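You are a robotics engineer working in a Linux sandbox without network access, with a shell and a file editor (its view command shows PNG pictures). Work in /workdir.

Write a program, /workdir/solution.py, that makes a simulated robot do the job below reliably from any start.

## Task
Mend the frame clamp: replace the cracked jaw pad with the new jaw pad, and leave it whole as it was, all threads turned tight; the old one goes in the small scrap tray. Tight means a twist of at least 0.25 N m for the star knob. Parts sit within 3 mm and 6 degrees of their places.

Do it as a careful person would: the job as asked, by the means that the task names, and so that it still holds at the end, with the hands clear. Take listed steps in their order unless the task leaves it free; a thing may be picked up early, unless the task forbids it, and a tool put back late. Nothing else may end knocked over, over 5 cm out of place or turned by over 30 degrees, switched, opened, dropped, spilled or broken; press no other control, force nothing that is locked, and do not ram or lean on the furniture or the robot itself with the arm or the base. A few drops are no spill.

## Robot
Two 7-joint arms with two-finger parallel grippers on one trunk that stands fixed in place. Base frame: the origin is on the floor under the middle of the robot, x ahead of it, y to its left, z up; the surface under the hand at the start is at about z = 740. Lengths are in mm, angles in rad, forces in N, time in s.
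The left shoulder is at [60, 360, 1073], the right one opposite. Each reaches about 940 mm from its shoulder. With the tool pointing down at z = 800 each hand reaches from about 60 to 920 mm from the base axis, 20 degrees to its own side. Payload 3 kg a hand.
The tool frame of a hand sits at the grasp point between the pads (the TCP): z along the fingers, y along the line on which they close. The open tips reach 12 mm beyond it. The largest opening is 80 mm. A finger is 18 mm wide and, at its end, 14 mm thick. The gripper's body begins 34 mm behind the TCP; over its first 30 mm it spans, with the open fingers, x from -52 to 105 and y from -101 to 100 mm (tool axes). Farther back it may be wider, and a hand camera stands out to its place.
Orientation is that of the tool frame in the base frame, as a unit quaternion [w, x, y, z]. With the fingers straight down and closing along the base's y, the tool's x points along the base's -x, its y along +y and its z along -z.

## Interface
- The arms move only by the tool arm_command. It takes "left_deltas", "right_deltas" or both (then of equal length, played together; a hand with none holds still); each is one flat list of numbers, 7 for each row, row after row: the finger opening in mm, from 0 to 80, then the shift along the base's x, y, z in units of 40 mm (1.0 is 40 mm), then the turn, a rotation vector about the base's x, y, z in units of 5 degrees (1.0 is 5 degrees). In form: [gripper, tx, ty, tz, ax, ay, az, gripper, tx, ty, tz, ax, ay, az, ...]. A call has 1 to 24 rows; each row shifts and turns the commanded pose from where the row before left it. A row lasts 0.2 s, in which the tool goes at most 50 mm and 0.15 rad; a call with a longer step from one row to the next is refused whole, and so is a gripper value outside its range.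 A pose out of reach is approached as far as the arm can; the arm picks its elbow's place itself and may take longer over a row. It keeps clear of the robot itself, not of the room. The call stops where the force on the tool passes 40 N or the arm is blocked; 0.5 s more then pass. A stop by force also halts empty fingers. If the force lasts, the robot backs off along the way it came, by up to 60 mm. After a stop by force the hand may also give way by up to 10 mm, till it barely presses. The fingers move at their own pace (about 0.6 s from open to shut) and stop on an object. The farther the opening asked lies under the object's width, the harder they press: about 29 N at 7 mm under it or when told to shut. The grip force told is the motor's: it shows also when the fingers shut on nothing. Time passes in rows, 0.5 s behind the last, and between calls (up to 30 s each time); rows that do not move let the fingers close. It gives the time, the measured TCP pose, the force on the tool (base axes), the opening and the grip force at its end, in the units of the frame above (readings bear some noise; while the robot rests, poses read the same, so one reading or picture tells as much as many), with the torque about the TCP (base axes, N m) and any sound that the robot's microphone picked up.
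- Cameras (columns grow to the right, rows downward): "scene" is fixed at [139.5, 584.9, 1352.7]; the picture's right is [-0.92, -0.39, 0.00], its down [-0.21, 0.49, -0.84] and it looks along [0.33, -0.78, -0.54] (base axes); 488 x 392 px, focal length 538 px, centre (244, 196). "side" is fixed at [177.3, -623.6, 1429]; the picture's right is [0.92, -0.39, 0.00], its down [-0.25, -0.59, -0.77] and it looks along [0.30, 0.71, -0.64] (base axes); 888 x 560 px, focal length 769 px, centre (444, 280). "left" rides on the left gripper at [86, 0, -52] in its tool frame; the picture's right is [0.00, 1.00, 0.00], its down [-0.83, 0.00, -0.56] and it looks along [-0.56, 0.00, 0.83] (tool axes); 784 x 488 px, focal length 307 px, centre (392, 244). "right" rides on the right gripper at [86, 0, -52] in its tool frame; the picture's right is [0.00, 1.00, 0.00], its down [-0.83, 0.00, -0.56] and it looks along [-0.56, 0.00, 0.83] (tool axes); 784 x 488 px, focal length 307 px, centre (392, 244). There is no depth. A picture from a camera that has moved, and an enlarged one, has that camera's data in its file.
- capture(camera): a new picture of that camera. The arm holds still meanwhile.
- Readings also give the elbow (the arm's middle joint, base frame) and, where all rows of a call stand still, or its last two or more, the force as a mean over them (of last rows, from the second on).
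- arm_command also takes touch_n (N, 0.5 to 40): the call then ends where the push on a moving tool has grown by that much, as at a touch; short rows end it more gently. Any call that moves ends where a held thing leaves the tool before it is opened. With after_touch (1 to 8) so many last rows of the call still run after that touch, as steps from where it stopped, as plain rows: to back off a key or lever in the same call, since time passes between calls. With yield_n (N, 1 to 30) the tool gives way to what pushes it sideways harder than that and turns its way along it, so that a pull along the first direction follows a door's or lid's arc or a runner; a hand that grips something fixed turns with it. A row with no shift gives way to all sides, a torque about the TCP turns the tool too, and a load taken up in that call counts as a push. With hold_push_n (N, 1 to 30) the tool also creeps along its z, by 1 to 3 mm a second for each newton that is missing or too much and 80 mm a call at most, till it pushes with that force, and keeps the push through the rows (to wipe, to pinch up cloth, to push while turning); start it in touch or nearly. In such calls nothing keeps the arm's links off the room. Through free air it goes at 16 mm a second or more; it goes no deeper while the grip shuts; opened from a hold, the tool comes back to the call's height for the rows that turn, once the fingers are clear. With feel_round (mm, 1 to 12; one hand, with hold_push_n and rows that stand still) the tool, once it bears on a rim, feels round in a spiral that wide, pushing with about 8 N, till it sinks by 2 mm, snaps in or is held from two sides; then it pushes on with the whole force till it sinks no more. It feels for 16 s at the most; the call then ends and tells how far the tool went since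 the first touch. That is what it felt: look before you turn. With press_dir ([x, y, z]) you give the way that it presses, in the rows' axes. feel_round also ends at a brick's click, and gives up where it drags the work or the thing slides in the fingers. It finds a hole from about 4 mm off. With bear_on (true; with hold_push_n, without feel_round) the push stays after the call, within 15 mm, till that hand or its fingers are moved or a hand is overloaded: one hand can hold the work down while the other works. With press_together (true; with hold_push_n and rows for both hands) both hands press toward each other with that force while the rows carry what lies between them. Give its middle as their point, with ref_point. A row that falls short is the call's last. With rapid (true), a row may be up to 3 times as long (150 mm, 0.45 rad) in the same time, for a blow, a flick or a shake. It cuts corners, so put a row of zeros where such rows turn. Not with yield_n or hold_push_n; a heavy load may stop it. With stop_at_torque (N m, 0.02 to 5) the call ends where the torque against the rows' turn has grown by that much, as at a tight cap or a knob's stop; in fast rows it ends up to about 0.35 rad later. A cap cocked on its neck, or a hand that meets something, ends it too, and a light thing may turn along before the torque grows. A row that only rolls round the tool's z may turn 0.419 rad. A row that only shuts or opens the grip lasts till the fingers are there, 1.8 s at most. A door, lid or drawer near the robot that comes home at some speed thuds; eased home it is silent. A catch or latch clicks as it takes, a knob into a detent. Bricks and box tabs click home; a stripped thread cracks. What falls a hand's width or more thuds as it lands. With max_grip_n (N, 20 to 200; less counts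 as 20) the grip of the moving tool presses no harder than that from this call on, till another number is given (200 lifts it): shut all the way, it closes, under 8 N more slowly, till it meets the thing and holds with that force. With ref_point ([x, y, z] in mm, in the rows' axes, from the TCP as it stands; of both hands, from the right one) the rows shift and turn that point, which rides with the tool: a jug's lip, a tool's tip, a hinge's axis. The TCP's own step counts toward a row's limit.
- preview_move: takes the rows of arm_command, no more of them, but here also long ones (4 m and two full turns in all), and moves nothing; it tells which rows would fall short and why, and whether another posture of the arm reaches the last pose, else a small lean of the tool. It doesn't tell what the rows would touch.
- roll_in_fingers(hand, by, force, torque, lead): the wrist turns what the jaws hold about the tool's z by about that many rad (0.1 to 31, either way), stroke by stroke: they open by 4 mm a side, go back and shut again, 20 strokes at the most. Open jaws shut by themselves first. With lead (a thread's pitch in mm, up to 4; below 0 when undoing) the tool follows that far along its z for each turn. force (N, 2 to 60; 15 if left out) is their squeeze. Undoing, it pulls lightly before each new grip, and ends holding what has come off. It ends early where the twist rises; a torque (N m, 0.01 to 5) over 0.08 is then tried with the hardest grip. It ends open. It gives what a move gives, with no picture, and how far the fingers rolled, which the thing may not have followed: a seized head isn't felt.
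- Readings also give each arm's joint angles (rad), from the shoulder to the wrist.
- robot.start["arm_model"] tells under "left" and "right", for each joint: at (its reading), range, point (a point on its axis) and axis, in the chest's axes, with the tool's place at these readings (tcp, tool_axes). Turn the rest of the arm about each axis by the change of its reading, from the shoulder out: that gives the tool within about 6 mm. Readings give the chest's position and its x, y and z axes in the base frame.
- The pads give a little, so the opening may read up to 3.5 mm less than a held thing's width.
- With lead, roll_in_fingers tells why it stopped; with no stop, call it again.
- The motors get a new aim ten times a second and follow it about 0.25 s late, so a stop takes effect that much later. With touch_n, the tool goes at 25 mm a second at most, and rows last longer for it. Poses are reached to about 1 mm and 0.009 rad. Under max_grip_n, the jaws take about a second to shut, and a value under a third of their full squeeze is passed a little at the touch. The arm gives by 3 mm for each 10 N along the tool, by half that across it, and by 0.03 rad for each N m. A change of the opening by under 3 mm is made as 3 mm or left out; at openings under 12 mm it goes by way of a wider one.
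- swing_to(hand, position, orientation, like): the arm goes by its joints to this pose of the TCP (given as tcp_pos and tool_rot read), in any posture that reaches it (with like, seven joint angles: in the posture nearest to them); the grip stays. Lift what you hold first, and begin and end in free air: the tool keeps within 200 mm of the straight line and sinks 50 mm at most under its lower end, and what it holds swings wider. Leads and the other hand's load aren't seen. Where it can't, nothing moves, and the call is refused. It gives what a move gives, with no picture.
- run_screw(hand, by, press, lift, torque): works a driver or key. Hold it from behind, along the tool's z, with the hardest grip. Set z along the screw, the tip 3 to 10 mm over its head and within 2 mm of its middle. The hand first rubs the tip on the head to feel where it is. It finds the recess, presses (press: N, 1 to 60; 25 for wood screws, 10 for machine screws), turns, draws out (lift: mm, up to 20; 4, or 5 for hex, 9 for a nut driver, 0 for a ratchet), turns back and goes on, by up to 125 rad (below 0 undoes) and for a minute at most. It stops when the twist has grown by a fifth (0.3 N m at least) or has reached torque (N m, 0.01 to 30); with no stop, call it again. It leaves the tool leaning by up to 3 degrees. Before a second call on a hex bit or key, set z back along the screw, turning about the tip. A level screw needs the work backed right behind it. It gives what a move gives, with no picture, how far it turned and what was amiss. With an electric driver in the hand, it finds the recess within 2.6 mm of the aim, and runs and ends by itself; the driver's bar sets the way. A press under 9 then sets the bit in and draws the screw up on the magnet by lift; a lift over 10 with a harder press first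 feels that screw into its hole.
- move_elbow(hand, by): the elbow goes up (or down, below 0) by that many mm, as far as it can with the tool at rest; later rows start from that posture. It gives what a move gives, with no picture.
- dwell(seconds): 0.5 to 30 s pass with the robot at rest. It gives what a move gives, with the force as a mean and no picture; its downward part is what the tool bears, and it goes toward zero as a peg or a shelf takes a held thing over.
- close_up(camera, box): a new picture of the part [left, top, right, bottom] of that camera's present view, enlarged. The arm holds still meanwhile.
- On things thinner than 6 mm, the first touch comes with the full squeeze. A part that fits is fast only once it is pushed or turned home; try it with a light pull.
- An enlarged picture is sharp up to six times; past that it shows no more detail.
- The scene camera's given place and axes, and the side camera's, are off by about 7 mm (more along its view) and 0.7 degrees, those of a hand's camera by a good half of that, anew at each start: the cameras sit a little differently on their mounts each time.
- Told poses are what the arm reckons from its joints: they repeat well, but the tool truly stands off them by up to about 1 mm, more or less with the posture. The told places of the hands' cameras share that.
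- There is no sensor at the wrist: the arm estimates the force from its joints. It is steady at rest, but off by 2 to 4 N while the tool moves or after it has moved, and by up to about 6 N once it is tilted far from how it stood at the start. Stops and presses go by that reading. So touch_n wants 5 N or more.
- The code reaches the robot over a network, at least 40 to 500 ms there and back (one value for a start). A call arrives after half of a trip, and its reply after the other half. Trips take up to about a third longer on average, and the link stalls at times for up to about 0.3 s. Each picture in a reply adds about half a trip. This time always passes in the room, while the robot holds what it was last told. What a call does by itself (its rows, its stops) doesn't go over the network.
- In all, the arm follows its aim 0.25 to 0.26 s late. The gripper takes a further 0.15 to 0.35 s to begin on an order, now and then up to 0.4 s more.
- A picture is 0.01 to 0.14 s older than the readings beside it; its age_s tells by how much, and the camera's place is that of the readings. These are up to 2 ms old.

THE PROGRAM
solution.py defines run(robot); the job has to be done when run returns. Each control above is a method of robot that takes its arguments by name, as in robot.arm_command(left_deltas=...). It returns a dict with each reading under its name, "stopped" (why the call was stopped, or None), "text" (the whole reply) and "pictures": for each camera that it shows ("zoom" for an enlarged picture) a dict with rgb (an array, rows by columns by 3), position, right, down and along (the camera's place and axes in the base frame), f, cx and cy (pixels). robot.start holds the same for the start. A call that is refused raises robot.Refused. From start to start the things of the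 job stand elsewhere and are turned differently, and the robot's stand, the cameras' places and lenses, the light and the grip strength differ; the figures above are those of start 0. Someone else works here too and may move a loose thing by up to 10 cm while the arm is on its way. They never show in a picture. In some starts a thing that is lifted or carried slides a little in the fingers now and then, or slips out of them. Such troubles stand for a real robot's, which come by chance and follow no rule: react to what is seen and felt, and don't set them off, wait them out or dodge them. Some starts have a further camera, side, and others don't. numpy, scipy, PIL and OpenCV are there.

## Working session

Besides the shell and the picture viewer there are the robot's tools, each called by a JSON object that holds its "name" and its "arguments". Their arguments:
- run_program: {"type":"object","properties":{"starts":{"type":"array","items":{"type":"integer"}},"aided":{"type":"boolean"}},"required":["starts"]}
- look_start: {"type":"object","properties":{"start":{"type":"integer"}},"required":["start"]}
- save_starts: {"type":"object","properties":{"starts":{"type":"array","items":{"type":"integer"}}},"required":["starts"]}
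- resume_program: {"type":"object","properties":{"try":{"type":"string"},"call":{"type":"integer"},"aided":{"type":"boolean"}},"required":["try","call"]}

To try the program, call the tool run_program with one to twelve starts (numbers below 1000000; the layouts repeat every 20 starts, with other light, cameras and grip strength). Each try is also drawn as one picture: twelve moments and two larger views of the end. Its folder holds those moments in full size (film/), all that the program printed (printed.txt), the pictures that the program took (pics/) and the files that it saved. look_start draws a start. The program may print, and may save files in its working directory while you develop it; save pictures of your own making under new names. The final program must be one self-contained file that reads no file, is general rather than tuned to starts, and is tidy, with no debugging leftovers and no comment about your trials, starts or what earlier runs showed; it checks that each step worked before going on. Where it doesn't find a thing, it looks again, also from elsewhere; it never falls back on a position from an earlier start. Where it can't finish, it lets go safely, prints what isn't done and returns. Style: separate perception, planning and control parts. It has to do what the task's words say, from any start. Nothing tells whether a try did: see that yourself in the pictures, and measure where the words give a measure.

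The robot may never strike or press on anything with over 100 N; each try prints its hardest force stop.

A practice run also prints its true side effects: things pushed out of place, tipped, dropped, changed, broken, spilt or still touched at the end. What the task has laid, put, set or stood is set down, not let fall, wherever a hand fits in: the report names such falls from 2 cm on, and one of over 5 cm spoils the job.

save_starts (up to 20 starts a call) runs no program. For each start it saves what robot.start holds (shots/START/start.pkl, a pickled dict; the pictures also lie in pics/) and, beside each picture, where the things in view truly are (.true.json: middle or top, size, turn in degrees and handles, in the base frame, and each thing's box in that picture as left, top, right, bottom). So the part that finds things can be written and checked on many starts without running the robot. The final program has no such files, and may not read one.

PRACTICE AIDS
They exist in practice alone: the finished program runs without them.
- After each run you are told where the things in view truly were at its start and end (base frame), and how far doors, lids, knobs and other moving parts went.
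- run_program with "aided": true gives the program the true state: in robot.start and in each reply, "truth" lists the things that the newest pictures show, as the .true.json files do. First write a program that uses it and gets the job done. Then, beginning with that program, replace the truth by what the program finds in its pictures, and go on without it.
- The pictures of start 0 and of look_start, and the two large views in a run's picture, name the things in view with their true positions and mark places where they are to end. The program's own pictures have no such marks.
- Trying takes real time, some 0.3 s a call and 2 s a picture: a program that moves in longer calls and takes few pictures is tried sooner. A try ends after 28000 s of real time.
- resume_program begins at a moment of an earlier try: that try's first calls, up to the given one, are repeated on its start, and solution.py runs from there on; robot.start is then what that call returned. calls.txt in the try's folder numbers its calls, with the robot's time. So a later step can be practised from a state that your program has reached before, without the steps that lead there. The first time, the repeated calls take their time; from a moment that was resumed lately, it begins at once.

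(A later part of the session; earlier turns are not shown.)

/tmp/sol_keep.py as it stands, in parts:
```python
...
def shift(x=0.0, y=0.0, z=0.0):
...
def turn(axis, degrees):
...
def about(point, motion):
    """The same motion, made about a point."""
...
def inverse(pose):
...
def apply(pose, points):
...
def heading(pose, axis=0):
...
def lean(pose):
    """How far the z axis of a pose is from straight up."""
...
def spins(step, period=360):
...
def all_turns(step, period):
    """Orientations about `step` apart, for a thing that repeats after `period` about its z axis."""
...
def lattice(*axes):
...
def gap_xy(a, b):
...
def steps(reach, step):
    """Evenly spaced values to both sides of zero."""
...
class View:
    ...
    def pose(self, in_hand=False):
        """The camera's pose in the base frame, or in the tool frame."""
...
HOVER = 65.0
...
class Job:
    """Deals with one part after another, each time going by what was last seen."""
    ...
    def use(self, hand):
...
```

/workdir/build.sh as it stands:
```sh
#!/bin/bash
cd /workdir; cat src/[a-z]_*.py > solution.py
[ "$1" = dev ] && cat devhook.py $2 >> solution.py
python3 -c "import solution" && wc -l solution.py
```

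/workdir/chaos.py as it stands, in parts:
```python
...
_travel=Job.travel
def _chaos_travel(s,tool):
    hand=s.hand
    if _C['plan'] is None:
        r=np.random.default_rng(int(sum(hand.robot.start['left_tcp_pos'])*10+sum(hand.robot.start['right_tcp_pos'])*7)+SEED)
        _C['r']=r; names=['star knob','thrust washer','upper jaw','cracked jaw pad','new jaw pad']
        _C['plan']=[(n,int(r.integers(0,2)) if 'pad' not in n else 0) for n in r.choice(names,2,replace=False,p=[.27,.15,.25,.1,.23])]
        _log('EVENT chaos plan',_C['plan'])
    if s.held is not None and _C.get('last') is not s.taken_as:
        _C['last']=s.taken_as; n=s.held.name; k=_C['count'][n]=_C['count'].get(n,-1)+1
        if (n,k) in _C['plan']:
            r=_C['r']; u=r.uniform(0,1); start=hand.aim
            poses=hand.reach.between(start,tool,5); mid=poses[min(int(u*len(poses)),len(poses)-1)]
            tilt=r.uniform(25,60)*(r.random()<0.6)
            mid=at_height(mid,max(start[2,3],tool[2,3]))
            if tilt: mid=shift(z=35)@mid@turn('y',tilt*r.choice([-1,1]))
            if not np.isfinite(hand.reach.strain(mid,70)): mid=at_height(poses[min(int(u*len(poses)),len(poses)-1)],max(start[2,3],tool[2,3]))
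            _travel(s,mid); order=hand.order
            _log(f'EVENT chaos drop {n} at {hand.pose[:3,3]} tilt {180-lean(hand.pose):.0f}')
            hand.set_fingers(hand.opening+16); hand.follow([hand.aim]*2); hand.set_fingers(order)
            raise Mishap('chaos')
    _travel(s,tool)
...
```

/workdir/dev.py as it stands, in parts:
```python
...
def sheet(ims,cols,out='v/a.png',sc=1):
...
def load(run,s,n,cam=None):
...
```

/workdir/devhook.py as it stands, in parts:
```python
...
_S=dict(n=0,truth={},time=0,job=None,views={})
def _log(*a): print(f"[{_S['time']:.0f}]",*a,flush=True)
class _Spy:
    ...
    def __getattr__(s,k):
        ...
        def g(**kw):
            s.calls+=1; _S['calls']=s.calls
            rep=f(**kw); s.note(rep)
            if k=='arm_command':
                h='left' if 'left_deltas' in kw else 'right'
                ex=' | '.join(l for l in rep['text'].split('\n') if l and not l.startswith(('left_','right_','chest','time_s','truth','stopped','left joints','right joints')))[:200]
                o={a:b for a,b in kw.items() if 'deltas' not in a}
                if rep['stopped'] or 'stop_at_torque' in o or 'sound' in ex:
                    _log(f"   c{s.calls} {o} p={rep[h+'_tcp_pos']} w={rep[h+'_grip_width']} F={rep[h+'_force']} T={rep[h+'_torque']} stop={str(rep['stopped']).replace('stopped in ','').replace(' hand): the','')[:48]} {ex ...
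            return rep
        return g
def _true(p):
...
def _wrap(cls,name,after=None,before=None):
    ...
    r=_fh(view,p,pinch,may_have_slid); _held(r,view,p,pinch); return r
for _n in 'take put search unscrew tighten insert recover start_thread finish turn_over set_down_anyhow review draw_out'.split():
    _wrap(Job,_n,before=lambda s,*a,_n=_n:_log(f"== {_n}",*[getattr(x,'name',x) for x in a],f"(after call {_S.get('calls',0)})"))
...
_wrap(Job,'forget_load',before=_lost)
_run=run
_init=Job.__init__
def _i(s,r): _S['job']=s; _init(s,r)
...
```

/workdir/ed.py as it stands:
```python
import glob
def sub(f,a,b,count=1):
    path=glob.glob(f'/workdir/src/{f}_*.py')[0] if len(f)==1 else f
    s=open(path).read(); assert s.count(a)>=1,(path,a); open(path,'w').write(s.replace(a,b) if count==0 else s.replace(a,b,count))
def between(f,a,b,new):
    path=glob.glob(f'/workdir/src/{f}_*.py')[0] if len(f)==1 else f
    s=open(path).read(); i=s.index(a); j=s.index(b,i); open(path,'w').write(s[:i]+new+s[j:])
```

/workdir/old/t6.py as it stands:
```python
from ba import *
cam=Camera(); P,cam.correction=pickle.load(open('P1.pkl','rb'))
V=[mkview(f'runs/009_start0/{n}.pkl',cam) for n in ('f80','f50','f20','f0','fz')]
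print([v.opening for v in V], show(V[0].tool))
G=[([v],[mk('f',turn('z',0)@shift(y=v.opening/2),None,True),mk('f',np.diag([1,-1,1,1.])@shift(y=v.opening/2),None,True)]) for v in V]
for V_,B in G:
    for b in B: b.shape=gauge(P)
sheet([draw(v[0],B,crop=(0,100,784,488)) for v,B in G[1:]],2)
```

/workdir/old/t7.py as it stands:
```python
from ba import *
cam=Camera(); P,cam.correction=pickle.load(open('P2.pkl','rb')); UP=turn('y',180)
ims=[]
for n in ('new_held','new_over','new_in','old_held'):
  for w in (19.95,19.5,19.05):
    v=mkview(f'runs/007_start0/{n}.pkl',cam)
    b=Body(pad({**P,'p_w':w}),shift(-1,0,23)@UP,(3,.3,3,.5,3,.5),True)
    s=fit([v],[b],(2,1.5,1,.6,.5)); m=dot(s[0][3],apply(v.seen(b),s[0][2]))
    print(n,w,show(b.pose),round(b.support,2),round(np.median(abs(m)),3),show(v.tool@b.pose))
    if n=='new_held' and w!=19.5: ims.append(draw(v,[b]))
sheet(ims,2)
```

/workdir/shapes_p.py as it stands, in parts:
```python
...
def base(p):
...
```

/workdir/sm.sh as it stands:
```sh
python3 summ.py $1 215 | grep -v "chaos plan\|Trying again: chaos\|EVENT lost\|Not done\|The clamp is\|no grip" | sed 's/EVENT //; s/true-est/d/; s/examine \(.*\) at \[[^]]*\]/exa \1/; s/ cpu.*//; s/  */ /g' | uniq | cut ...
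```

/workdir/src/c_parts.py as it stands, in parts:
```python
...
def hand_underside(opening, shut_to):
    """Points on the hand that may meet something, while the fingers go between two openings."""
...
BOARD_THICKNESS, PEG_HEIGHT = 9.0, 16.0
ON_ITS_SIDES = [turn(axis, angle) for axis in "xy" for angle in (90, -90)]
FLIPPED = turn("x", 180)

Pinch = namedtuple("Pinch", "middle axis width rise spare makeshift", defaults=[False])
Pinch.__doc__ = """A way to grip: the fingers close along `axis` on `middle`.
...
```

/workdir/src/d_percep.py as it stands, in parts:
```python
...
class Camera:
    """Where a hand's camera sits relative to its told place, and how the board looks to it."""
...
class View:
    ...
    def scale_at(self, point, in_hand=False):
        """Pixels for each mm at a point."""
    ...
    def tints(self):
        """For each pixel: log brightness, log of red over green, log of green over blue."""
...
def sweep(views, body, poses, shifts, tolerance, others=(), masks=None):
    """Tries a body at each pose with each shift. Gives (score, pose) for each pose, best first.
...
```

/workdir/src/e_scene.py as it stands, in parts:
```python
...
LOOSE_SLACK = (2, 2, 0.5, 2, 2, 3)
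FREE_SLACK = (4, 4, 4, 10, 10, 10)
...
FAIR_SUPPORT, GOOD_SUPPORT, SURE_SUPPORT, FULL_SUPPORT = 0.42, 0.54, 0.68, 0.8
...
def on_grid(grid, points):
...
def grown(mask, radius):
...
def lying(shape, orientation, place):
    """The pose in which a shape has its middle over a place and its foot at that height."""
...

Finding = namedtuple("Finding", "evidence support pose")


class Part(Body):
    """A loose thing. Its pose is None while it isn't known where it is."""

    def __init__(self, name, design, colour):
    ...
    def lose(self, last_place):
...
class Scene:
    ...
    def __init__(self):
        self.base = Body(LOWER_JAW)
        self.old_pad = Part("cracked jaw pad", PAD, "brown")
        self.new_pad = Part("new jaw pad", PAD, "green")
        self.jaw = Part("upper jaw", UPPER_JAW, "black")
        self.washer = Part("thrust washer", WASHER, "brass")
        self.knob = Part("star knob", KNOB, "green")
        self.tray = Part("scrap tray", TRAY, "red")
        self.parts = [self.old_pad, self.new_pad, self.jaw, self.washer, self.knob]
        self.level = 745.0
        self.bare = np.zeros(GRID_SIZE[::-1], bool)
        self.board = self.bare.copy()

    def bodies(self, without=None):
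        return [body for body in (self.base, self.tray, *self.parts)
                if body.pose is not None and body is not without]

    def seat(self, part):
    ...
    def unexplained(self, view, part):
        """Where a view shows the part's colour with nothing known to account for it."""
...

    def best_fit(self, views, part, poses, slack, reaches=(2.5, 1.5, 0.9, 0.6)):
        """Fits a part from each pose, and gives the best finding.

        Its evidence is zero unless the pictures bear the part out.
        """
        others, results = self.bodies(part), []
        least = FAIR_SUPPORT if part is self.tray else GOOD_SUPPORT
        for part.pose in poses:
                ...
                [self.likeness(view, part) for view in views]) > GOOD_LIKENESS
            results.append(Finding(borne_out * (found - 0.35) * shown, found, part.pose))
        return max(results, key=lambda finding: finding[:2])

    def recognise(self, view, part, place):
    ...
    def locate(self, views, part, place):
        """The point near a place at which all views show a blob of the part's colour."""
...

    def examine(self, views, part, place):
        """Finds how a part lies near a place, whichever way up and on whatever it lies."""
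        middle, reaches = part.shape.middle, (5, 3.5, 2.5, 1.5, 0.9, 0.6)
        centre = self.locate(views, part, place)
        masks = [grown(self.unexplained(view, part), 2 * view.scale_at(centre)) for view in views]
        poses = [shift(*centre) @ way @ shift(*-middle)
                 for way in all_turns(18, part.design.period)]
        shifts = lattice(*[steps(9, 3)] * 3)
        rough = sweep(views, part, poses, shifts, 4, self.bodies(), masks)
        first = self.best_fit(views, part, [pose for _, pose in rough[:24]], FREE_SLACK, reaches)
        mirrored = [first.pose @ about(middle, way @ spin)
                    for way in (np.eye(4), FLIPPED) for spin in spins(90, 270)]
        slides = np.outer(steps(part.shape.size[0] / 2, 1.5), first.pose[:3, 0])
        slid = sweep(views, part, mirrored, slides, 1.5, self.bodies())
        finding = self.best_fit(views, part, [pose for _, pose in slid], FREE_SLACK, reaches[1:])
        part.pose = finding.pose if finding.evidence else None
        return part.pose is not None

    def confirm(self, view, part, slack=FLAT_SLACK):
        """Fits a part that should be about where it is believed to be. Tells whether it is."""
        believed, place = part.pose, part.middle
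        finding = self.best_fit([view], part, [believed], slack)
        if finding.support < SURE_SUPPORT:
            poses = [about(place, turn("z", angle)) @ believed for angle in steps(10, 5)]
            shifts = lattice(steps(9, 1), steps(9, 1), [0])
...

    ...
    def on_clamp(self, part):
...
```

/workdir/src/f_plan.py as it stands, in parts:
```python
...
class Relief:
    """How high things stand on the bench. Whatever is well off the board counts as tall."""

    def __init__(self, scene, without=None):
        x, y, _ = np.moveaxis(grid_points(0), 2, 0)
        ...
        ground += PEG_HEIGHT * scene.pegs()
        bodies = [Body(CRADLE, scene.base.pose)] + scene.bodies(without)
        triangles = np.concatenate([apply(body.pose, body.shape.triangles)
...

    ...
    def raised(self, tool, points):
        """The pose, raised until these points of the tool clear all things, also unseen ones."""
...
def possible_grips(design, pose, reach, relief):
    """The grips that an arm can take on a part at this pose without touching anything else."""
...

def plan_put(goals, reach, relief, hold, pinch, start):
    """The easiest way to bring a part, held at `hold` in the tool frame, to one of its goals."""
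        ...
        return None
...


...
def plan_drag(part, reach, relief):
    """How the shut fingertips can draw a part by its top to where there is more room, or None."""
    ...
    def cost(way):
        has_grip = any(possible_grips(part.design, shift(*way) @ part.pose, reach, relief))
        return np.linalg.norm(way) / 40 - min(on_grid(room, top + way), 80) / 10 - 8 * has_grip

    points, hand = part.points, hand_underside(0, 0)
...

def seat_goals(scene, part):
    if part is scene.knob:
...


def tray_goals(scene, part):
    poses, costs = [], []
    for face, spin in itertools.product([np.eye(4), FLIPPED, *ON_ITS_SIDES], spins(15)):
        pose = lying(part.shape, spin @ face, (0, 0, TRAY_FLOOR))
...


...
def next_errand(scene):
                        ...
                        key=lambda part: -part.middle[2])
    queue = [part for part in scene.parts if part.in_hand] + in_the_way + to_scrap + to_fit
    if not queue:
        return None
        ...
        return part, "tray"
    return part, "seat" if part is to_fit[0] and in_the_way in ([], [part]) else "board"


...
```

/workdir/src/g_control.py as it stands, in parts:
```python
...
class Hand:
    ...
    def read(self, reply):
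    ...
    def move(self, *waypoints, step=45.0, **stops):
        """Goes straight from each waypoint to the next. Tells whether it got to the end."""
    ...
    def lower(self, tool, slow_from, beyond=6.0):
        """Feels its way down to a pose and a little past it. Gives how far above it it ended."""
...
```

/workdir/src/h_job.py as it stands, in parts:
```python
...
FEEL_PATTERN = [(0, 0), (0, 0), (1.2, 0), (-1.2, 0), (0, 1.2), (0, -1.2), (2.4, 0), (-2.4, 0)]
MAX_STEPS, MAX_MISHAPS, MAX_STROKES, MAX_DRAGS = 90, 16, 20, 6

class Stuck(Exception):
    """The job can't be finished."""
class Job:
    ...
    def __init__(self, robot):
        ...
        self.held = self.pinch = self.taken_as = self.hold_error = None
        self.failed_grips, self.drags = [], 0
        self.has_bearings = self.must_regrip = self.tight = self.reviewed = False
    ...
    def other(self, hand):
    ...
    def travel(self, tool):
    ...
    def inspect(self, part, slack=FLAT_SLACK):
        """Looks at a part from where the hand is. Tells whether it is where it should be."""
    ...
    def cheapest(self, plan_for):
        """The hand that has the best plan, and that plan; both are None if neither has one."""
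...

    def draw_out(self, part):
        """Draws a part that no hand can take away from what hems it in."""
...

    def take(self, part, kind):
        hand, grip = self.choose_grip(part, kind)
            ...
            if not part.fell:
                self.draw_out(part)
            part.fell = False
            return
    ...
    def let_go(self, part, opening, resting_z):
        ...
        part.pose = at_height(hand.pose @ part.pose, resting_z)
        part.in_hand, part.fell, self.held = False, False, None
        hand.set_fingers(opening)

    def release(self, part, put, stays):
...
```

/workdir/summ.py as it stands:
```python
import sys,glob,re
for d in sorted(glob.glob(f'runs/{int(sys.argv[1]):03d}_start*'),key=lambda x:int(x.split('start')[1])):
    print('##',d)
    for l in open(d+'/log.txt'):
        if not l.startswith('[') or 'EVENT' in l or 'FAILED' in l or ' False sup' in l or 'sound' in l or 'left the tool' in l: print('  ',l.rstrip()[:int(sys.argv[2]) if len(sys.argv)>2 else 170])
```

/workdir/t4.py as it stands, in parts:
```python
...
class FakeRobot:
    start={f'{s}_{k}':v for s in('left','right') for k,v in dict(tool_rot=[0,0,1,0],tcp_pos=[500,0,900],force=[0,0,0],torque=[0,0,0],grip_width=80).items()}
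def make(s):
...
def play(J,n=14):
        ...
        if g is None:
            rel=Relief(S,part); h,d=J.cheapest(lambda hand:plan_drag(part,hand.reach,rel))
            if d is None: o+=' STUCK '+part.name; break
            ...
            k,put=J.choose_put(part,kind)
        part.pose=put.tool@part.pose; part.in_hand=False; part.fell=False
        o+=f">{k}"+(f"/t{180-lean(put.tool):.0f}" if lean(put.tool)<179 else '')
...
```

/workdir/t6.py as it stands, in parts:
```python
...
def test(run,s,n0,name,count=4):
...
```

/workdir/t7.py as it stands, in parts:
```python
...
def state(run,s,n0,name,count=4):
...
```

View /workdir/v/a.png

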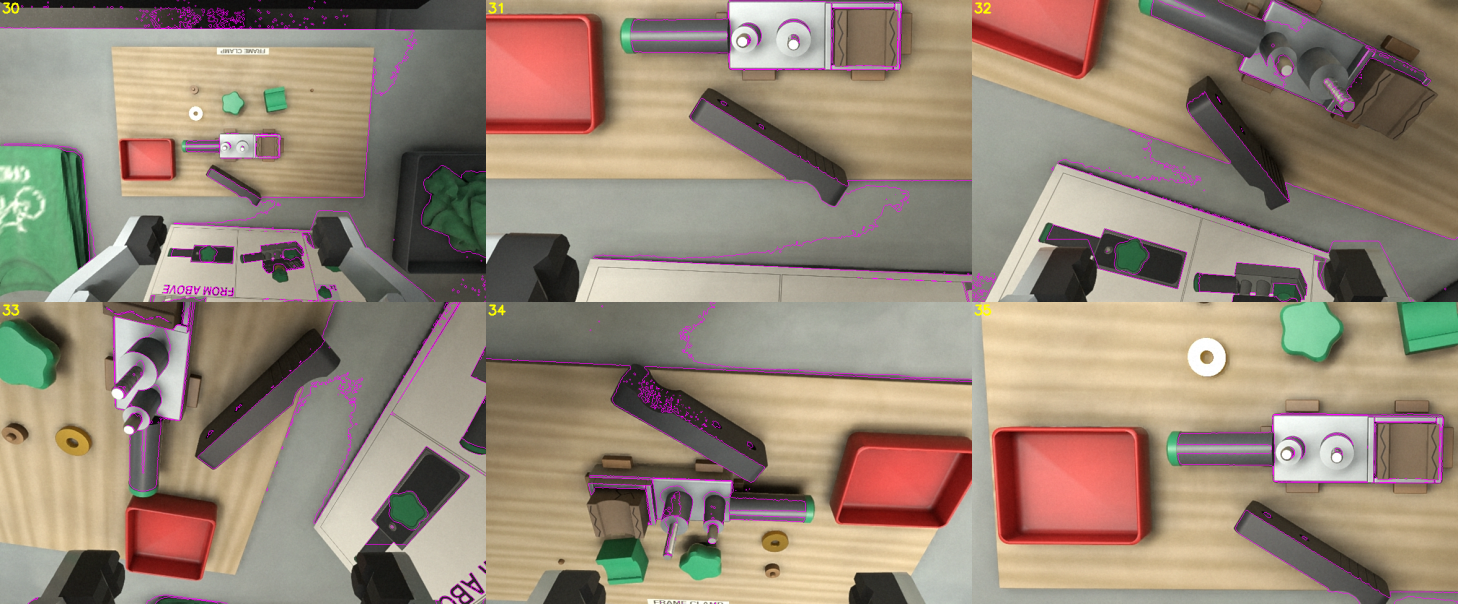

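```bash
cd /workdir && grep -n "^def sweep" -A62 src/d_percep.py; cat > /tmp/a.py <<'E'
from dev import *
cam=Camera(); L=[load(31,29,n,cam) for n in range(31,35)]
views=[l[0] for l in L]; sc=L[-1][1]; p=sc.jaw; p.pose=None
place=np.array([569.,25,758.5]); c=sc.locate(views,p,place); print('centre',c)
for v,pts in zip(views,[[(600,270),(400,190),(450,230),(100,330),(700,330)]]):
    for u,w in pts: print((u,w),v.tints[w,u]-cam.wood)
t0=time.time()
masks=[grown(sc.unexplained(v,p),2*v.scale_at(c)) for v in views]
w=p.shape.size.max()/3.5+2
poses=[lying(p.shape,s@f,(*c[:2],sc.level)) for f in [np.eye(4),FLIPPED,*ON_ITS_SIDES] for s in spins(8)]
r=sweep(views,p,poses,lattice(steps(w,3),steps(w,3),[0]),4,sc.bodies(),masks)
print(time.time()-t0)
for s,q in r[:6]:
    f=sc.best_fit(views,p,[q],FREE_SLACK,(5,3.5,2.5,1.5,.9,.6)); print(round(s,2),apply(q,p.shape.middle),round(lean(q)),round(heading(q)),'->',f[:2],apply(f.pose,p.shape.middle),round(lean(f.pose))); p.pose=None
E
PYTHONPATH=.:$PYTHONPATH python3 /tmp/a.py
```

```text
175:def sweep(views, body, poses, shifts, tolerance, others=(), masks=None):
176-    """Tries a body at each pose with each shift. Gives (score, pose) for each pose, best first.
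177-
178-    Edges count within `tolerance` mm and, if masks are given, only within those.
179-    """
180-    middle = apply(poses[0], body.shape.middle)
181-    maps = [view.edge_maps(tolerance * view.scale_at(middle, body.in_hand), mask)
182-            for view, mask in zip(views, masks or itertools.repeat(True))]
183-    others, results = [other for other in others if other is not body], []
184-    for pose in poses:
185-        tried = Body(body.shape, pose, body.in_hand)
186-        matched, lengths = zip(*(edge_match(view, edges, tried, shifts, others)
187-                                 for view, edges in zip(views, maps)))
188-        scores = sum(matched) / max(sum(lengths), 25.0)
189-        results.append((scores.max(), shift(*shifts[scores.argmax()]) @ pose))
190-    return sorted(results, key=lambda result: -result[0])
191-
192-
193-def find_edges(view, points, along, reach):
194-    """Looks across each model edge for an edge in the picture, up to `reach` mm away.
195-
196-    Gives the normal of the plane through the camera and the edge that was
197-    found, and how clear that edge is (0 to 1).
198-    """
199-    pixels, normal = view.pixels(points), image_normals(view, points, along)
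200-    tangent = np.stack([normal[:, 1], -normal[:, 0]], 1)
201-    span = np.maximum(reach * view.f / points[:, 2], 1.5)[:, None]
202-    pitch = view.grain / 2
203-    half = int(np.ceil(span.max() / pitch)) + 3
204-    offsets = np.arange(-half, half + 1) * pitch
205-    line = pixels[:, None] + offsets[None, :, None] * normal[:, None]
206-    profile = sum(cv2.remap(view.image, (line + side * view.grain * tangent[:, None]).astype(np.float32),
207-                            None, cv2.INTER_LINEAR, borderMode=cv2.BORDER_REPLICATE)
208-                  for side in (-2, -1, 0, 1, 2)) / 5
209-    change = np.linalg.norm(profile[:, 4:] - profile[:, :-4], axis=2)
210-    before, here, after = change[:, :-2], change[:, 1:-1], change[:, 2:]
211-    offsets = offsets[3:-3]
212-    peak = (here >= before) & (here > after) & (np.abs(offsets) <= span)
213-    merit = peak * here / (here + 3 * FAINT_EDGE) * np.exp(-0.7 * (offsets / span) ** 2)
214-    rows, best = np.arange(len(points)), merit.argmax(1)
215-    before, here, after = before[rows, best], here[rows, best], after[rows, best]
216-    offset = offsets[best] + pitch * 0.5 * (after - before) / np.maximum(2 * here - before - after, 1e-3)
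217-    clarity = (merit[rows, best] > 0) * here ** 2 / (here ** 2 + FAINT_EDGE ** 2)
218-    found = pixels + np.clip(offset, -span[:, 0], span[:, 0])[:, None] * normal - view.centre
219-    return unit(np.column_stack([normal, -dot(found, normal) / view.f])), clarity
220-
221-
222-Sight = namedtuple("Sight", "view body points planes weight clarity")
223-
224-
225-def sight_edges(view, body, others, reach):
226-    """Pairs points on a body's edges (in its own frame) with the picture's edges near them."""
227-    points, along, weight = visible_edges(view, body, others)
228-    planes, clarity = find_edges(view, points, along, reach) if len(points) else (points, weight)
229-    return Sight(view, body, apply(inverse(view.seen(body)), points), planes, weight, clarity)
230-
231-
232-def motion_rows(planes, points, frame):
233-    """How the distances of points from planes change as a frame that carries them moves."""
234-    return np.hstack([planes @ frame[:3, :3], np.cross(points - frame[:3, 3], planes) @ frame[:3, :3]])
235-
236-
237-def fit(views, slacks, others=(), reaches=(2.5, 1.5, 0.9, 0.6), gauges=()):
centre [573.    45.   795.54]
(600, 270) [-0.36  0.02  0.03]
(400, 190) [-0.88 -0.06 -0.13]
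(450, 230) [-0.52 -0.1  -0.2 ]
(100, 330) [ 0.   -0.12 -0.18]
(700, 330) [-0.28 -0.12 -0.15]
17.560706853866577
0.43 [576.    51.   771.49] 90 56 -> (np.float64(882.7026223267051), np.float64(0.9353920802853847)) [575.09  51.87 770.84] 90
0.41 [576.    51.   771.49] 90 56 -> (np.float64(744.834154737357), np.float64(0.8400358770052924)) [575.12  51.89 770.74] 90
0.38 [576.    54.   771.49] 90 -120 -> (np.float64(640.3877067418206), np.float64(0.7725779803051773)) [575.13  51.91 770.71] 90
0.37 [576.    51.   771.49] 90 -120 -> (np.float64(656.369713999065), np.float64(0.7842812774458985)) [575.13  51.92 770.72] 90
0.34 [573.    51.   771.49] 90 64 -> (np.float64(744.50619454499), np.float64(0.8398294640713956)) [575.14  51.92 770.69] 90
0.32 [576.    51.   771.49] 90 64 -> (np.float64(880.3734110129996), np.float64(0.933851855609394)) [575.14  51.93 770.69] 90
```

```bash
cd /workdir && cat > /tmp/e1.py <<'E'
from ed import *
between('e','    def examine(self','    def confirm(self','''    def examine(self, views, part, place):
        """Finds how a part lies near a place: flat on some face, or else any way on anything."""
        def tried(poses, shifts, count):
            rough = sweep(views, part, poses, shifts, 4, self.bodies(part), masks)[:count]
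            return self.best_fit(views, part, [pose for _, pose in rough], FREE_SLACK, reaches)

        middle, reaches = part.shape.middle, (5, 3.5, 2.5, 1.5, 0.9, 0.6)
        centre, near = self.locate(views, part, place), steps(part.shape.size.max() / 3.5 + 2, 3)
        masks = [grown(self.unexplained(view, part), 2 * view.scale_at(centre)) for view in views]
        first = tried([lying(part.shape, spin @ face, (*centre[:2], self.level))
                       for face in FACES for spin in spins(8)], lattice(near, near, [0]), 6)
        if first.support < FULL_SUPPORT:
            poses = [shift(*centre) @ way @ shift(*-middle)
                     for way in all_turns(18, part.design.period)]
            first = max(first, tried(poses, lattice(*[steps(9, 3)] * 3), 24), key=merit)
        mirrored = [first.pose @ about(middle, way @ spin)
                    for way in (np.eye(4), FLIPPED) for spin in spins(90, 270)]
        slides = np.outer(steps(part.shape.size[0] / 2, 1.5), first.pose[:3, 0])
        slid = sweep(views, part, mirrored, slides, 1.5, self.bodies())
        finding = self.best_fit(views, part, [pose for _, pose in slid], FREE_SLACK, reaches[1:])
        part.pose = finding.pose if finding.evidence else None
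        return part.pose is not None

''')
sub('e','''Finding = namedtuple("Finding", "evidence support pose")
''','''Finding = namedtuple("Finding", "evidence support pose")


def merit(finding):
    return finding.evidence, finding.support
''')
sub('e','''            results.append(Finding(borne_out * (found - 0.35) * shown, found, part.pose))
        return max(results, key=lambda finding: finding[:2])
''','''            found *= self.is_possible(part)
            results.append(Finding(borne_out * max(found - 0.35, 0) * shown, found, part.pose))
        return max(results, key=merit)
''')
sub('e','''    def best_fit(self''','''    def is_possible(self, part):
        """Whether a part's pose keeps out of the bench and the lower jaw."""
        x, y, z = apply(inverse(self.base.pose), part.points).T
        return not np.any((z < -BOARD_THICKNESS - 5) | (abs(x - 14) < 58) & (abs(y) < 20) & (z < 15))

    def best_fit(self''')
sub('c','''ON_ITS_SIDES = [turn(axis, angle) for axis in "xy" for angle in (90, -90)]
FLIPPED = turn("x", 180)
''','''FLIPPED = turn("x", 180)
FACES = [np.eye(4), FLIPPED] + [turn(axis, angle) for axis in "xy" for angle in (90, -90)]
''')
sub('f','[np.eye(4), FLIPPED, *ON_ITS_SIDES]','FACES')
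E
PYTHONPATH=.:$PYTHONPATH python3 /tmp/e1.py; cat > /tmp/a.py <<'E'
from t6 import *
import sys
for a in [(31,29,31,'jaw'),(31,29,53,'jaw'),(23,8,26,'washer'),(23,8,41,'old_pad'),(23,8,68,'jaw'),(23,8,74,'jaw'),(23,8,92,'jaw'),(27,22,63,'knob'),(27,24,110,'knob'),(27,23,93,'washer'),(27,26,54,'washer'),(31,22,23,'knob')][int(sys.argv[1])::2]: test(*a)
E
export PYTHONPATH=.:$PYTHONPATH; (python3 /tmp/a.py 0 > /tmp/o0 2>&1 &  python3 /tmp/a.py 1 > /tmp/o1 2>&1; wait); cat /tmp/o0 /tmp/o1;  ./sm.sh 031 170 | sed -n '/start23/,/start24/p;/start28/,/start29/p'
```

```text
31 29 31 jaw True 65s err [-0.15  0.07  0.32] yaw 58 -122.0 lean 90 90 sup 0.93
23 8 26 washer True 13s err [-0.01  0.3  -0.01] yaw -98 -97.0 lean 8 9 sup 0.88
23 8 68 jaw True 71s err [0.16 0.89 0.74] yaw 76 -104.0 lean 1 0 sup 0.85
23 8 92 jaw True 79s err [0.12 1.26 0.91] yaw 75 -105.0 lean 1 0 sup 0.83
27 24 110 knob True 105s err [-0.45 -0.4   1.31] yaw 141 141.0 lean 90 90 sup 0.76
27 26 54 washer True 7s err [0.25 0.49 0.17] yaw 65 -89.0 lean 180 0 sup 0.88
31 29 53 jaw True 46s err [-0.39  0.38  0.35] yaw 58 -122.0 lean 90 90 sup 0.89
23 8 41 old_pad True 23s err [0.42 1.2  0.94] yaw -131 -131.0 lean 179 180 sup 0.81
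23 8 74 jaw True 70s err [0.24 0.77 0.89] yaw 76 -104.0 lean 1 0 sup 0.85
27 22 63 knob True 128s err [ 0.47 -0.76 -0.18] yaw 20 -86.0 lean 90 90 sup 0.73
27 23 93 washer True 8s err [ 0.16  0.35 -0.18] yaw -175 99.0 lean 2 180 sup 0.85
31 22 23 knob True 76s err [ 0.63 -0.42  1.25] yaw -54 -144.0 lean 175 175 sup 0.67
## runs/031_start23
 [174] chaos drop thrust washer at [480.17 -46.09 912.15] tilt 32
 [178] landed thrust washer [453.0, -33.0, 764.0] t90 yaw -65.0
 [193] v27-30 exa thrust washer True [452.92 -32.7 763.36] yaw -53.1 lean 89.5 | d [ 0.08 -0.3 0.64] yaw -65.0 tilt 90
 [213] chaos drop upper jaw at [475.96 -20.16 876.44] tilt 1
 [213] thrust washer [453.0, -33.0, 764.0] t90 -> [457.0, -29.0, 764.0] t116 yaw -94.0
 [217] landed clamp upper jaw [411.0, -51.0, 767.0] t152 yaw -53.0
 [233] v34-37 exa upper jaw True [411.35 -52.34 766.72] yaw 127.4 lean 152.8 | d [-0.35 1.34 0.28] yaw -53.0 tilt 152
 [309] drag left [426.38 -46.96 796.94] tilt 0 way [-112.58 65. 0. ]
 [315] clamp upper jaw [411.0, -51.0, 767.0] t153 -> [412.0, -51.0, 762.0] t169 yaw -56.0
 [337] v48-51 exa upper jaw True [412.22 -50.85 762.51] yaw 124.4 lean 169.2 | d [-0.22 -0.15 -0.51] yaw -56.0 tilt 169
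 [483] drag left [449.71 -32.38 792.67] tilt 48 way [-82.1 22. 0. ]
 [521] v68-71 exa thrust washer True [457.29 -28.43 764. ] yaw 27.5 lean 63.4 | d [-0.29 -0.57 -1. ] yaw -95.0 tilt 116
 Stopping: no hand can take the thrust washer where it lies.
## runs/031_start24
## runs/031_start28
 [178] chaos drop thrust washer at [451.5 12.99 911.93] tilt 60
 [182] landed thrust washer [405.0, 49.0, 752.0] t180 yaw -169.0
 [197] v27-30 exa thrust washer True [406.28 48.58 751.3 ] yaw 3.3 lean 179.5 | d [-1.28 0.42 0.7 ] yaw -169.0 tilt 180
 [264] chaos drop new jaw pad at [486.78 177.88 859.09] tilt 0
 [267] landed new jaw pad [492.0, 180.0, 772.0] t31 yaw -116.0
 [285] v42-45 exa new jaw pad True [493.13 179.77 772.26] yaw -116.2 lean 30.4 | d [-1.13 0.23 -0.26] yaw -116.0 tilt 31
 Stopping: no hand can take the thrust washer where it lies.
## runs/031_start29
```

```bash
cd /workdir && ls runs/031_start28/pics | tail -3; ls runs/031_start28 | tail -5; tail -12 runs/031_start28/log.txt | cut -c1-200; cat > /tmp/a.py <<'E'
from t7 import *
ims=[]
n=max(int(f[-7:-4]) for f in glob.glob('runs/031_start28/v*.pkl'))
v,sc,tr=load(31,28,n)
for k,t in tr.items(): print(k,t.get('centre'),t.get('yaw'),t.get('tilt'))
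for p in sc.parts: print(p.name,p.in_hand,None if p.pose is None else p.middle)
ims=[load(31,28,27)[0].rgb[:,:,::-1],load(31,28,29)[0].rgb[:,:,::-1],load(31,23,68)[0].rgb[:,:,::-1],load(31,23,70)[0].rgb[:,:,::-1]]
sheet([cv2.resize(i,(784,488)) for i in ims],2,sc=0.7)
E
PYTHONPATH=.:$PYTHONPATH python3 /tmp/a.py
```

```text
244_zoom.png
250_zoom.json
250_zoom.png
v055.pkl
v056.pkl
v057.pkl
v058.pkl
v059.pkl
[382]   lower to [489.92  82.57 815.46] yaw -90 tilt 0.0 short 0.11 off [0.13 0.21] F [ 0.1  1.1 -0.8]
[384]   v59 base 0.64 [490.03  69.29 749.28] 90.36
[384]   v59 confirm upper jaw True sup [0.91] like 0.96 [490.18  82.94 810.08] yaw 90.6 lean 1.9 | true-est [-0.18  0.06 -0.08] yaw -89.0 tilt 2
[384] == take thrust washer seat (after call 214)
[384] EVENT no grip
[384] == take thrust washer seat (after call 214)
[384] EVENT no grip
[384] == draw_out thrust washer (after call 214)
Stopping: no hand can take the thrust washer where it lies.
[384] == finish (after call 214)
[384] == recover (after call 214)
Not done: the thrust washer is not in its place; the star knob is not in its place; the star knob has not been tightened.
new jaw pad [490.0, 120.0, 784.0] -90.0 0
clamp upper jaw [490.0, 83.0, 810.0] -89.0 2
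thrust washer [405.0, 49.0, 752.0] -169.0 180
star knob [400.0, 88.0, 763.0] -33.0 0
cracked jaw pad [522.0, -134.0, 768.0] -135.0 0
clamp scrap None -90.0 None
small scrap tray [520.0, -135.0, 763.0] -90.0 0
frame clamp leaflet [771.0, -7.0, 873.0] -101.0 0
clamp lower jaw [490.0, 47.0, 792.0] -90.0 0
frame clamp kit board [445.0, 70.0, 751.0] -90.0 0
folded green t-shirt [691.0, -439.0, 749.0] -91.0 0
green crew t-shirt [644.0, 609.0, 797.0] None None
shirt basket [640.0, 610.0, 762.0] 90.0 0
cracked jaw pad False [ 522.24 -133.39  768.78]
new jaw pad False [490.06 119.92 784.27]
upper jaw False [490.1   83.19 810.26]
thrust washer False [406.28  48.58 751.3 ]
star knob False [399.94  88.72 763.29]
```

View /workdir/v/a.png

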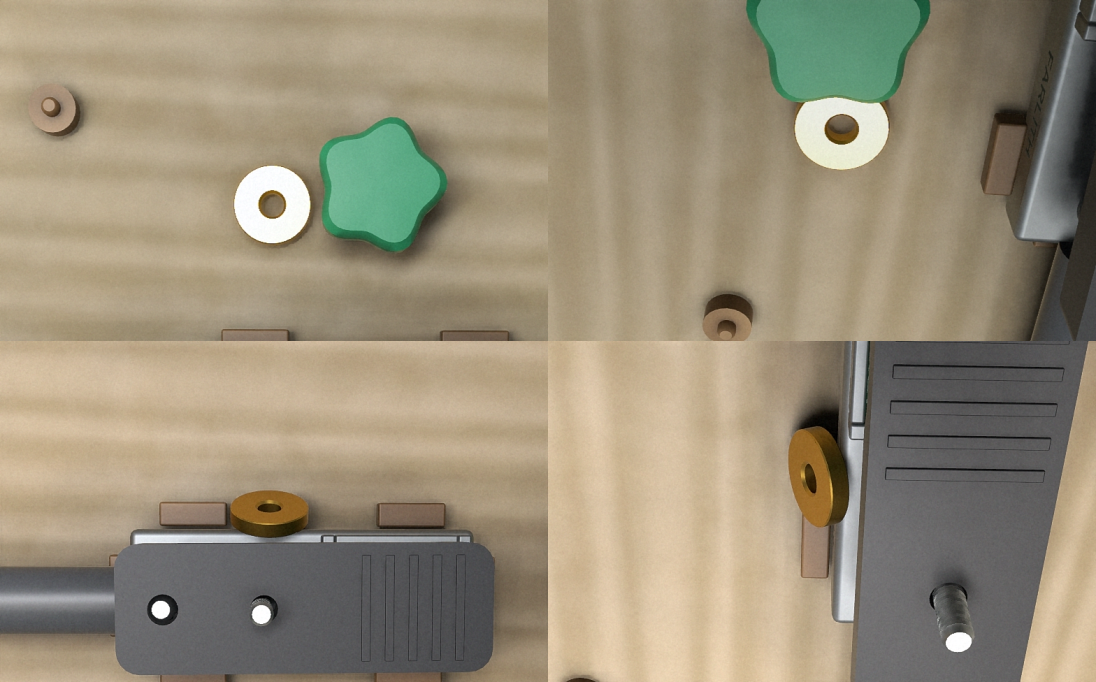

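```bash
cd /workdir && grep -n "bodies(" src/*.py | grep -v "bodies()" | cut -c1-140; cat > /tmp/e1.py <<'E'
from ed import *
sub('e','''    def bodies(self, without=None):
        return [body for body in (self.base, self.tray, *self.parts)
                if body.pose is not None and body is not without]
''','''    def bodies(self, *without):
        return [body for body in (self.base, self.tray, *self.parts)
                if body.pose is not None and body not in without]
''')
sub('e','''        self.level = 745.0
''','''        self.to_move = []
        self.level = 745.0
''')
sub('f','def __init__(self, scene, without=None):','def __init__(self, scene, *without):')
sub('f','scene.bodies(without)','scene.bodies(*without)')
sub('f','''def seat_goals(''','''def what_hems_in(scene, part, reaches):
    """Other parts, in the order in which to move them, without which this one can be gripped."""
    loose = [other for other in scene.parts[1:] if other is not part and not scene.on_clamp(other)]
    stacked = [other for other in scene.parts[:0:-1] if other is not part and scene.on_clamp(other)]
    loose.sort(key=lambda other: np.linalg.norm(other.middle - part.middle))
    groups = [[other] for other in loose] + [stacked[:count + 1] for count in range(len(stacked))]
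    for group in groups:
        if not set(group) & set(scene.to_move) and all(
                has_grip(piece, Relief(scene, piece, *group[:index]), reaches)
                for index, piece in enumerate([*group, part])):
            return group
    return []


def seat_goals(''')
sub('f','''def plan_put(''','''def has_grip(part, relief, reaches, way=(0, 0, 0)):
    """Whether one of the arms could take a part, if it lay that way off from where it does."""
    pose = shift(*way) @ part.pose
    return any(any(possible_grips(part.design, pose, reach, relief)) for reach in reaches)


def plan_put(''')
sub('f','''        has_grip = any(possible_grips(part.design, shift(*way) @ part.pose, reach, relief))
        return np.linalg.norm(way) / 40 - min(on_grid(room, top + way), 80) / 10 - 8 * has_grip
''','''        return (np.linalg.norm(way) / 40 - min(on_grid(room, top + way), 80) / 10
                - 8 * has_grip(part, relief, [reach], way))
''')
sub('f','''    queue = [part for part in scene.parts if part.in_hand] + in_the_way + to_scrap + to_fit
''','''    held = [part for part in scene.parts if part.in_hand]
    queue = held + scene.to_move + in_the_way + to_scrap + to_fit
''')
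sub('f','''    return part, "seat" if part is to_fit[0] and in_the_way in ([], [part]) else "board"
''','''    is_next = to_fit[:1] == [part] and in_the_way in ([], [part])
    return part, "seat" if is_next and scene.to_move in ([], [part]) else "board"
''')
between('h','    def draw_out(self','    def take(self','''    def make_room(self, part):
        """Has what hems a part in moved away first, or else draws the part out."""
        scene = self.scene
        self.rescues += 1
        if self.rescues > MAX_RESCUES:
            raise Stuck(f"no hand can take the {part.name} where it lies")
        others = what_hems_in(scene, part, [hand.reach for hand in self.hands])
        scene.to_move = list(dict.fromkeys([*others, part, *scene.to_move]))
        if not others:
            self.draw_out(part)

    def draw_out(self, part):
        relief = Relief(self.scene, part)
        hand, drag = self.cheapest(lambda hand: plan_drag(part, hand.reach, relief))
        if drag is None:
            raise Stuck(f"no hand can get at the {part.name}")
        self.use(hand)
        hand.order = 0.0
        self.travel(shift(z=HOVER) @ drag.tool)
        part.lose(part.middle + drag.way)
        if abs(hand.lower(drag.tool, slow_from=6)) < 4:
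            pressing = shift(z=-1.5) @ hand.aim
            hand.move(pressing)
            hand.move(shift(*drag.way) @ pressing, step=5, touch_n=14)
        hand.move(shift(z=HOVER) @ hand.aim, step=15)

''')
sub('h','                self.draw_out(part)\n            part.fell','                self.make_room(part)\n            part.fell')
sub('h','MAX_DRAGS = 90, 16, 20, 6','MAX_RESCUES = 90, 16, 20, 8')
sub('h','self.failed_grips, self.drags =','self.failed_grips, self.rescues =')
sub('h','''        part.in_hand, part.fell, self.held = False, False, None
''','''        part.in_hand, part.fell, self.held = False, False, None
        self.scene.to_move = [other for other in self.scene.to_move if other is not part]
''')
s=open('t4.py').read()
s=s.replace('''            rel=Relief(S,part); h,d''','''            oth=what_hems_in(S,part,[x.reach for x in J.hands]); S.to_move=list(dict.fromkeys([*oth,part,*S.to_move]))
            if oth: o+=' ROOM'+str([x.name for x in oth]); continue
            rel=Relief(S,part); h,d''').replace("part.in_hand=False; part.fell=False","part.in_hand=False; part.fell=False; S.to_move=[x for x in S.to_move if x is not part]")
open('t4.py','w').write(s)
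E
PYTHONPATH=.:$PYTHONPATH python3 /tmp/e1.py; cat > /tmp/a.py <<'E'
from t7 import *
from t4 import *
v,sc,tr=load(31,28,59); J=Job(FakeRobot()); J.scene=sc; print(play(J),flush=True)
sc,p=state(31,23,68,'washer'); J=Job(FakeRobot()); J.scene=sc; print(play(J))
E
PYTHONPATH=.:$PYTHONPATH python3 /tmp/a.py
```

```text
src/e_scene.py:164:    def bodies(self, without=None):
src/e_scene.py:288:        nearer = [body for body in self.bodies(part) if body.in_hand or body in self.parts
src/e_scene.py:303:        others, results = self.bodies(part), []
src/e_scene.py:340:            rough = sweep(views, part, poses, shifts, 4, self.bodies(part), masks)[:count]
src/f_plan.py:75:        bodies = [Body(CRADLE, scene.base.pose)] + scene.bodies(without)Traceback (most recent call last):
  File "/tmp/a.py", line 3, in <module>
    v,sc,tr=load(31,28,59); J=Job(FakeRobot()); J.scene=sc; print(play(J),flush=True)
                              ~~~^^^^^^^^^^^^^
  File "solution_all.py", line 1597, in __init__
  File "solution_all.py", line 1476, in __init__
  File "solution_all.py", line 1494, in read
KeyError: 'left_joint angles'
```

```bash
cd /workdir && sed -i "s/grip_width=80).items()}/grip_width=80,**{'joint angles':[0]*7}).items()}/" t4.py && PYTHONPATH=.:$PYTHONPATH python3 /tmp/a.py; cat t8.py
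```

```text
 ROOM['star knob'] knob>board washer>seat knob>seat
 STUCK thrust washer
from t4 import *
from multiprocessing import Pool
cases=[('knob','y',180),('knob','y',-47),('knob','y',-90),('knob','y',0),('washer','x',0),('washer','x',0),('washer','x',90),('jaw','x',0),('jaw','x',90),('jaw','x',180),('new_pad','x',0),('new_pad','x',90),('new_pad','y',90),('new_pad','x',180),('old_pad','x',90),('old_pad','x',0)]
def one(k):
    rng=np.random.default_rng(k); name,ax,an=cases[k%len(cases)]
    s=int(rng.integers(1,13)); J=make(s); S=J.scene; p=getattr(S,name)
    play(J,{'knob':8,'washer':8,'jaw':8,'new_pad':4,'old_pad':3}[name])
    if name in('washer','jaw'): S.knob.pose=lying(KNOB.shape,np.eye(4),S.base.pose[:3,3]+(-10,140,0))
    if name=='jaw': S.washer.pose=lying(WASHER.shape,np.eye(4),S.base.pose[:3,3]+(-100,0,0))
    p.pose=None; rel=Relief(S)
    while True:
        pl=S.base.pose[:3,3]+(rng.uniform(-100,100),rng.uniform(-200,160),0)
        P=lying(p.shape,turn('z',rng.uniform(0,360))@turn(ax,an),pl); pts=apply(P,p.shape.points)
        if not on_grid(rel.taken,pts).any() and on_grid(S.board,pts).all(): break
    p.pose=P; t0=time.time(); o=play(J,5)
    return f"{k} {name} {ax}{an} s{s} {(pl[:2]-S.base.pose[:2,3]).round()} {o[:130]} {time.time()-t0:.0f}s"
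if __name__=='__main__':
    with Pool(int(sys.argv[3]) if len(sys.argv)>3 else 4) as P:
        R=P.map(one,range(int(sys.argv[1]),int(sys.argv[2])),1)
    print(len(R),'drag',sum('DRAG' in r for r in R)); print('\n'.join(r for r in R if 'STUCK' in r or r.count('DRAG')>1 or not('>seat' in r or '>tray' in r)))
```

```bash
cd /workdir && cat > /tmp/e1.py <<'E'
from ed import *
between('f','def what_hems_in(','def seat_goals(','''def can_drag(part, relief, reaches):
    return any(plan_drag(part, reach, relief) for reach in reaches)


def what_hems_in(scene, part, reaches):
    """The parts to be moved, in their order, before this one can be gripped or else dragged."""
    def can_move(group):
        return not set(group) & set(scene.to_move) and all(
            has_grip(other, Relief(scene, *group[:index + 1]), reaches)
            for index, other in enumerate(group))

    others = [other for other in scene.parts[:0:-1] if other is not part]
    stacked = [other for other in others if scene.on_clamp(other)]
    loose = sorted(set(others) - set(stacked), key=lambda other: gap_xy(other.pose, part.pose))
    groups = [[], *([other] for other in loose), *itertools.accumulate([top] for top in stacked)]
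    for is_free, group in itertools.product((has_grip, can_drag), filter(can_move, groups)):
        if is_free(part, Relief(scene, part, *group), reaches):
            return group
    return []


''')
between('h','        self.travel(shift(z=HOVER) @ drag.tool)','        if abs(hand.lower(drag','''        self.travel(shift(z=HOVER) @ drag.tool)
        believed = part.middle
        if not self.inspect(part, LOOSE_SLACK) or np.linalg.norm(part.middle - believed) > 3:
            return
        part.lose(part.middle + drag.way)
''')
E
PYTHONPATH=.:$PYTHONPATH python3 /tmp/e1.py; time PYTHONPATH=.:$PYTHONPATH python3 /tmp/a.py; time python3 t8.py 0 64 2
```

```text
 ROOM['star knob'] knob>board washer>seat knob>seat
 ROOM['upper jaw'] jaw>board DRAGl/t48[-43.  25.] washer/t32>tumble/t17[15] jaw>seat washer>seat knob>seat
64 drag 11
7 jaw x0 s12 [79. 79.]  DRAGl/t0[ 0. 25.] DRAGl/t0[-22.  82.] jaw>seat washer>seat knob>seat 7s
real	0m23.157s
user	0m24.044s
sys	0m0.162s

real	3m28.017s
user	6m48.124s
sys	0m1.129s
```

```bash
cd /workdir && python3 - <<'E'
s=open('devhook.py').read()
s=s.replace('''                o={a:b for a,b in kw.items() if 'deltas' not in a}
''','''                o={a:b for a,b in kw.items() if 'deltas' not in a}
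                j=rep[h+'_joint angles']; lv=int(abs(j[2])/0.3)
                if lv>=2 and lv!=_S.get('lv'+h): _log(f"EVENT posture c{s.calls} {h} {np.round(j,1)} elbow {np.round(rep[h+'_elbow'])} p {rep[h+'_tcp_pos']}")
                _S['lv'+h]=lv
''')
s=s.replace("review draw_out'","review draw_out make_room'")
s=s.replace("_run=run\n","_wrap(Hand,'swing_elbow_back',lambda s,r:_log('EVENT swing',np.round(s.joints,1)))\n_wrap(Job,'make_room',lambda s,r,p:_log('EVENT room',[x.name for x in s.scene.to_move]))\n_run=run\n")
open('devhook.py','w').write(s)
s=open('chaos.py').read()
s=s.replace("            _travel(s,mid); order","""            ld=s.held.points; mid=Relief(s.scene).raised(mid,np.concatenate([hand_underside(hand.opening+16,hand.opening),ld]))
            _travel(s,mid); order""")
open('chaos.py','w').write(s)
E
./build.sh dev chaos.py
```

```text
2397 solution.py
```

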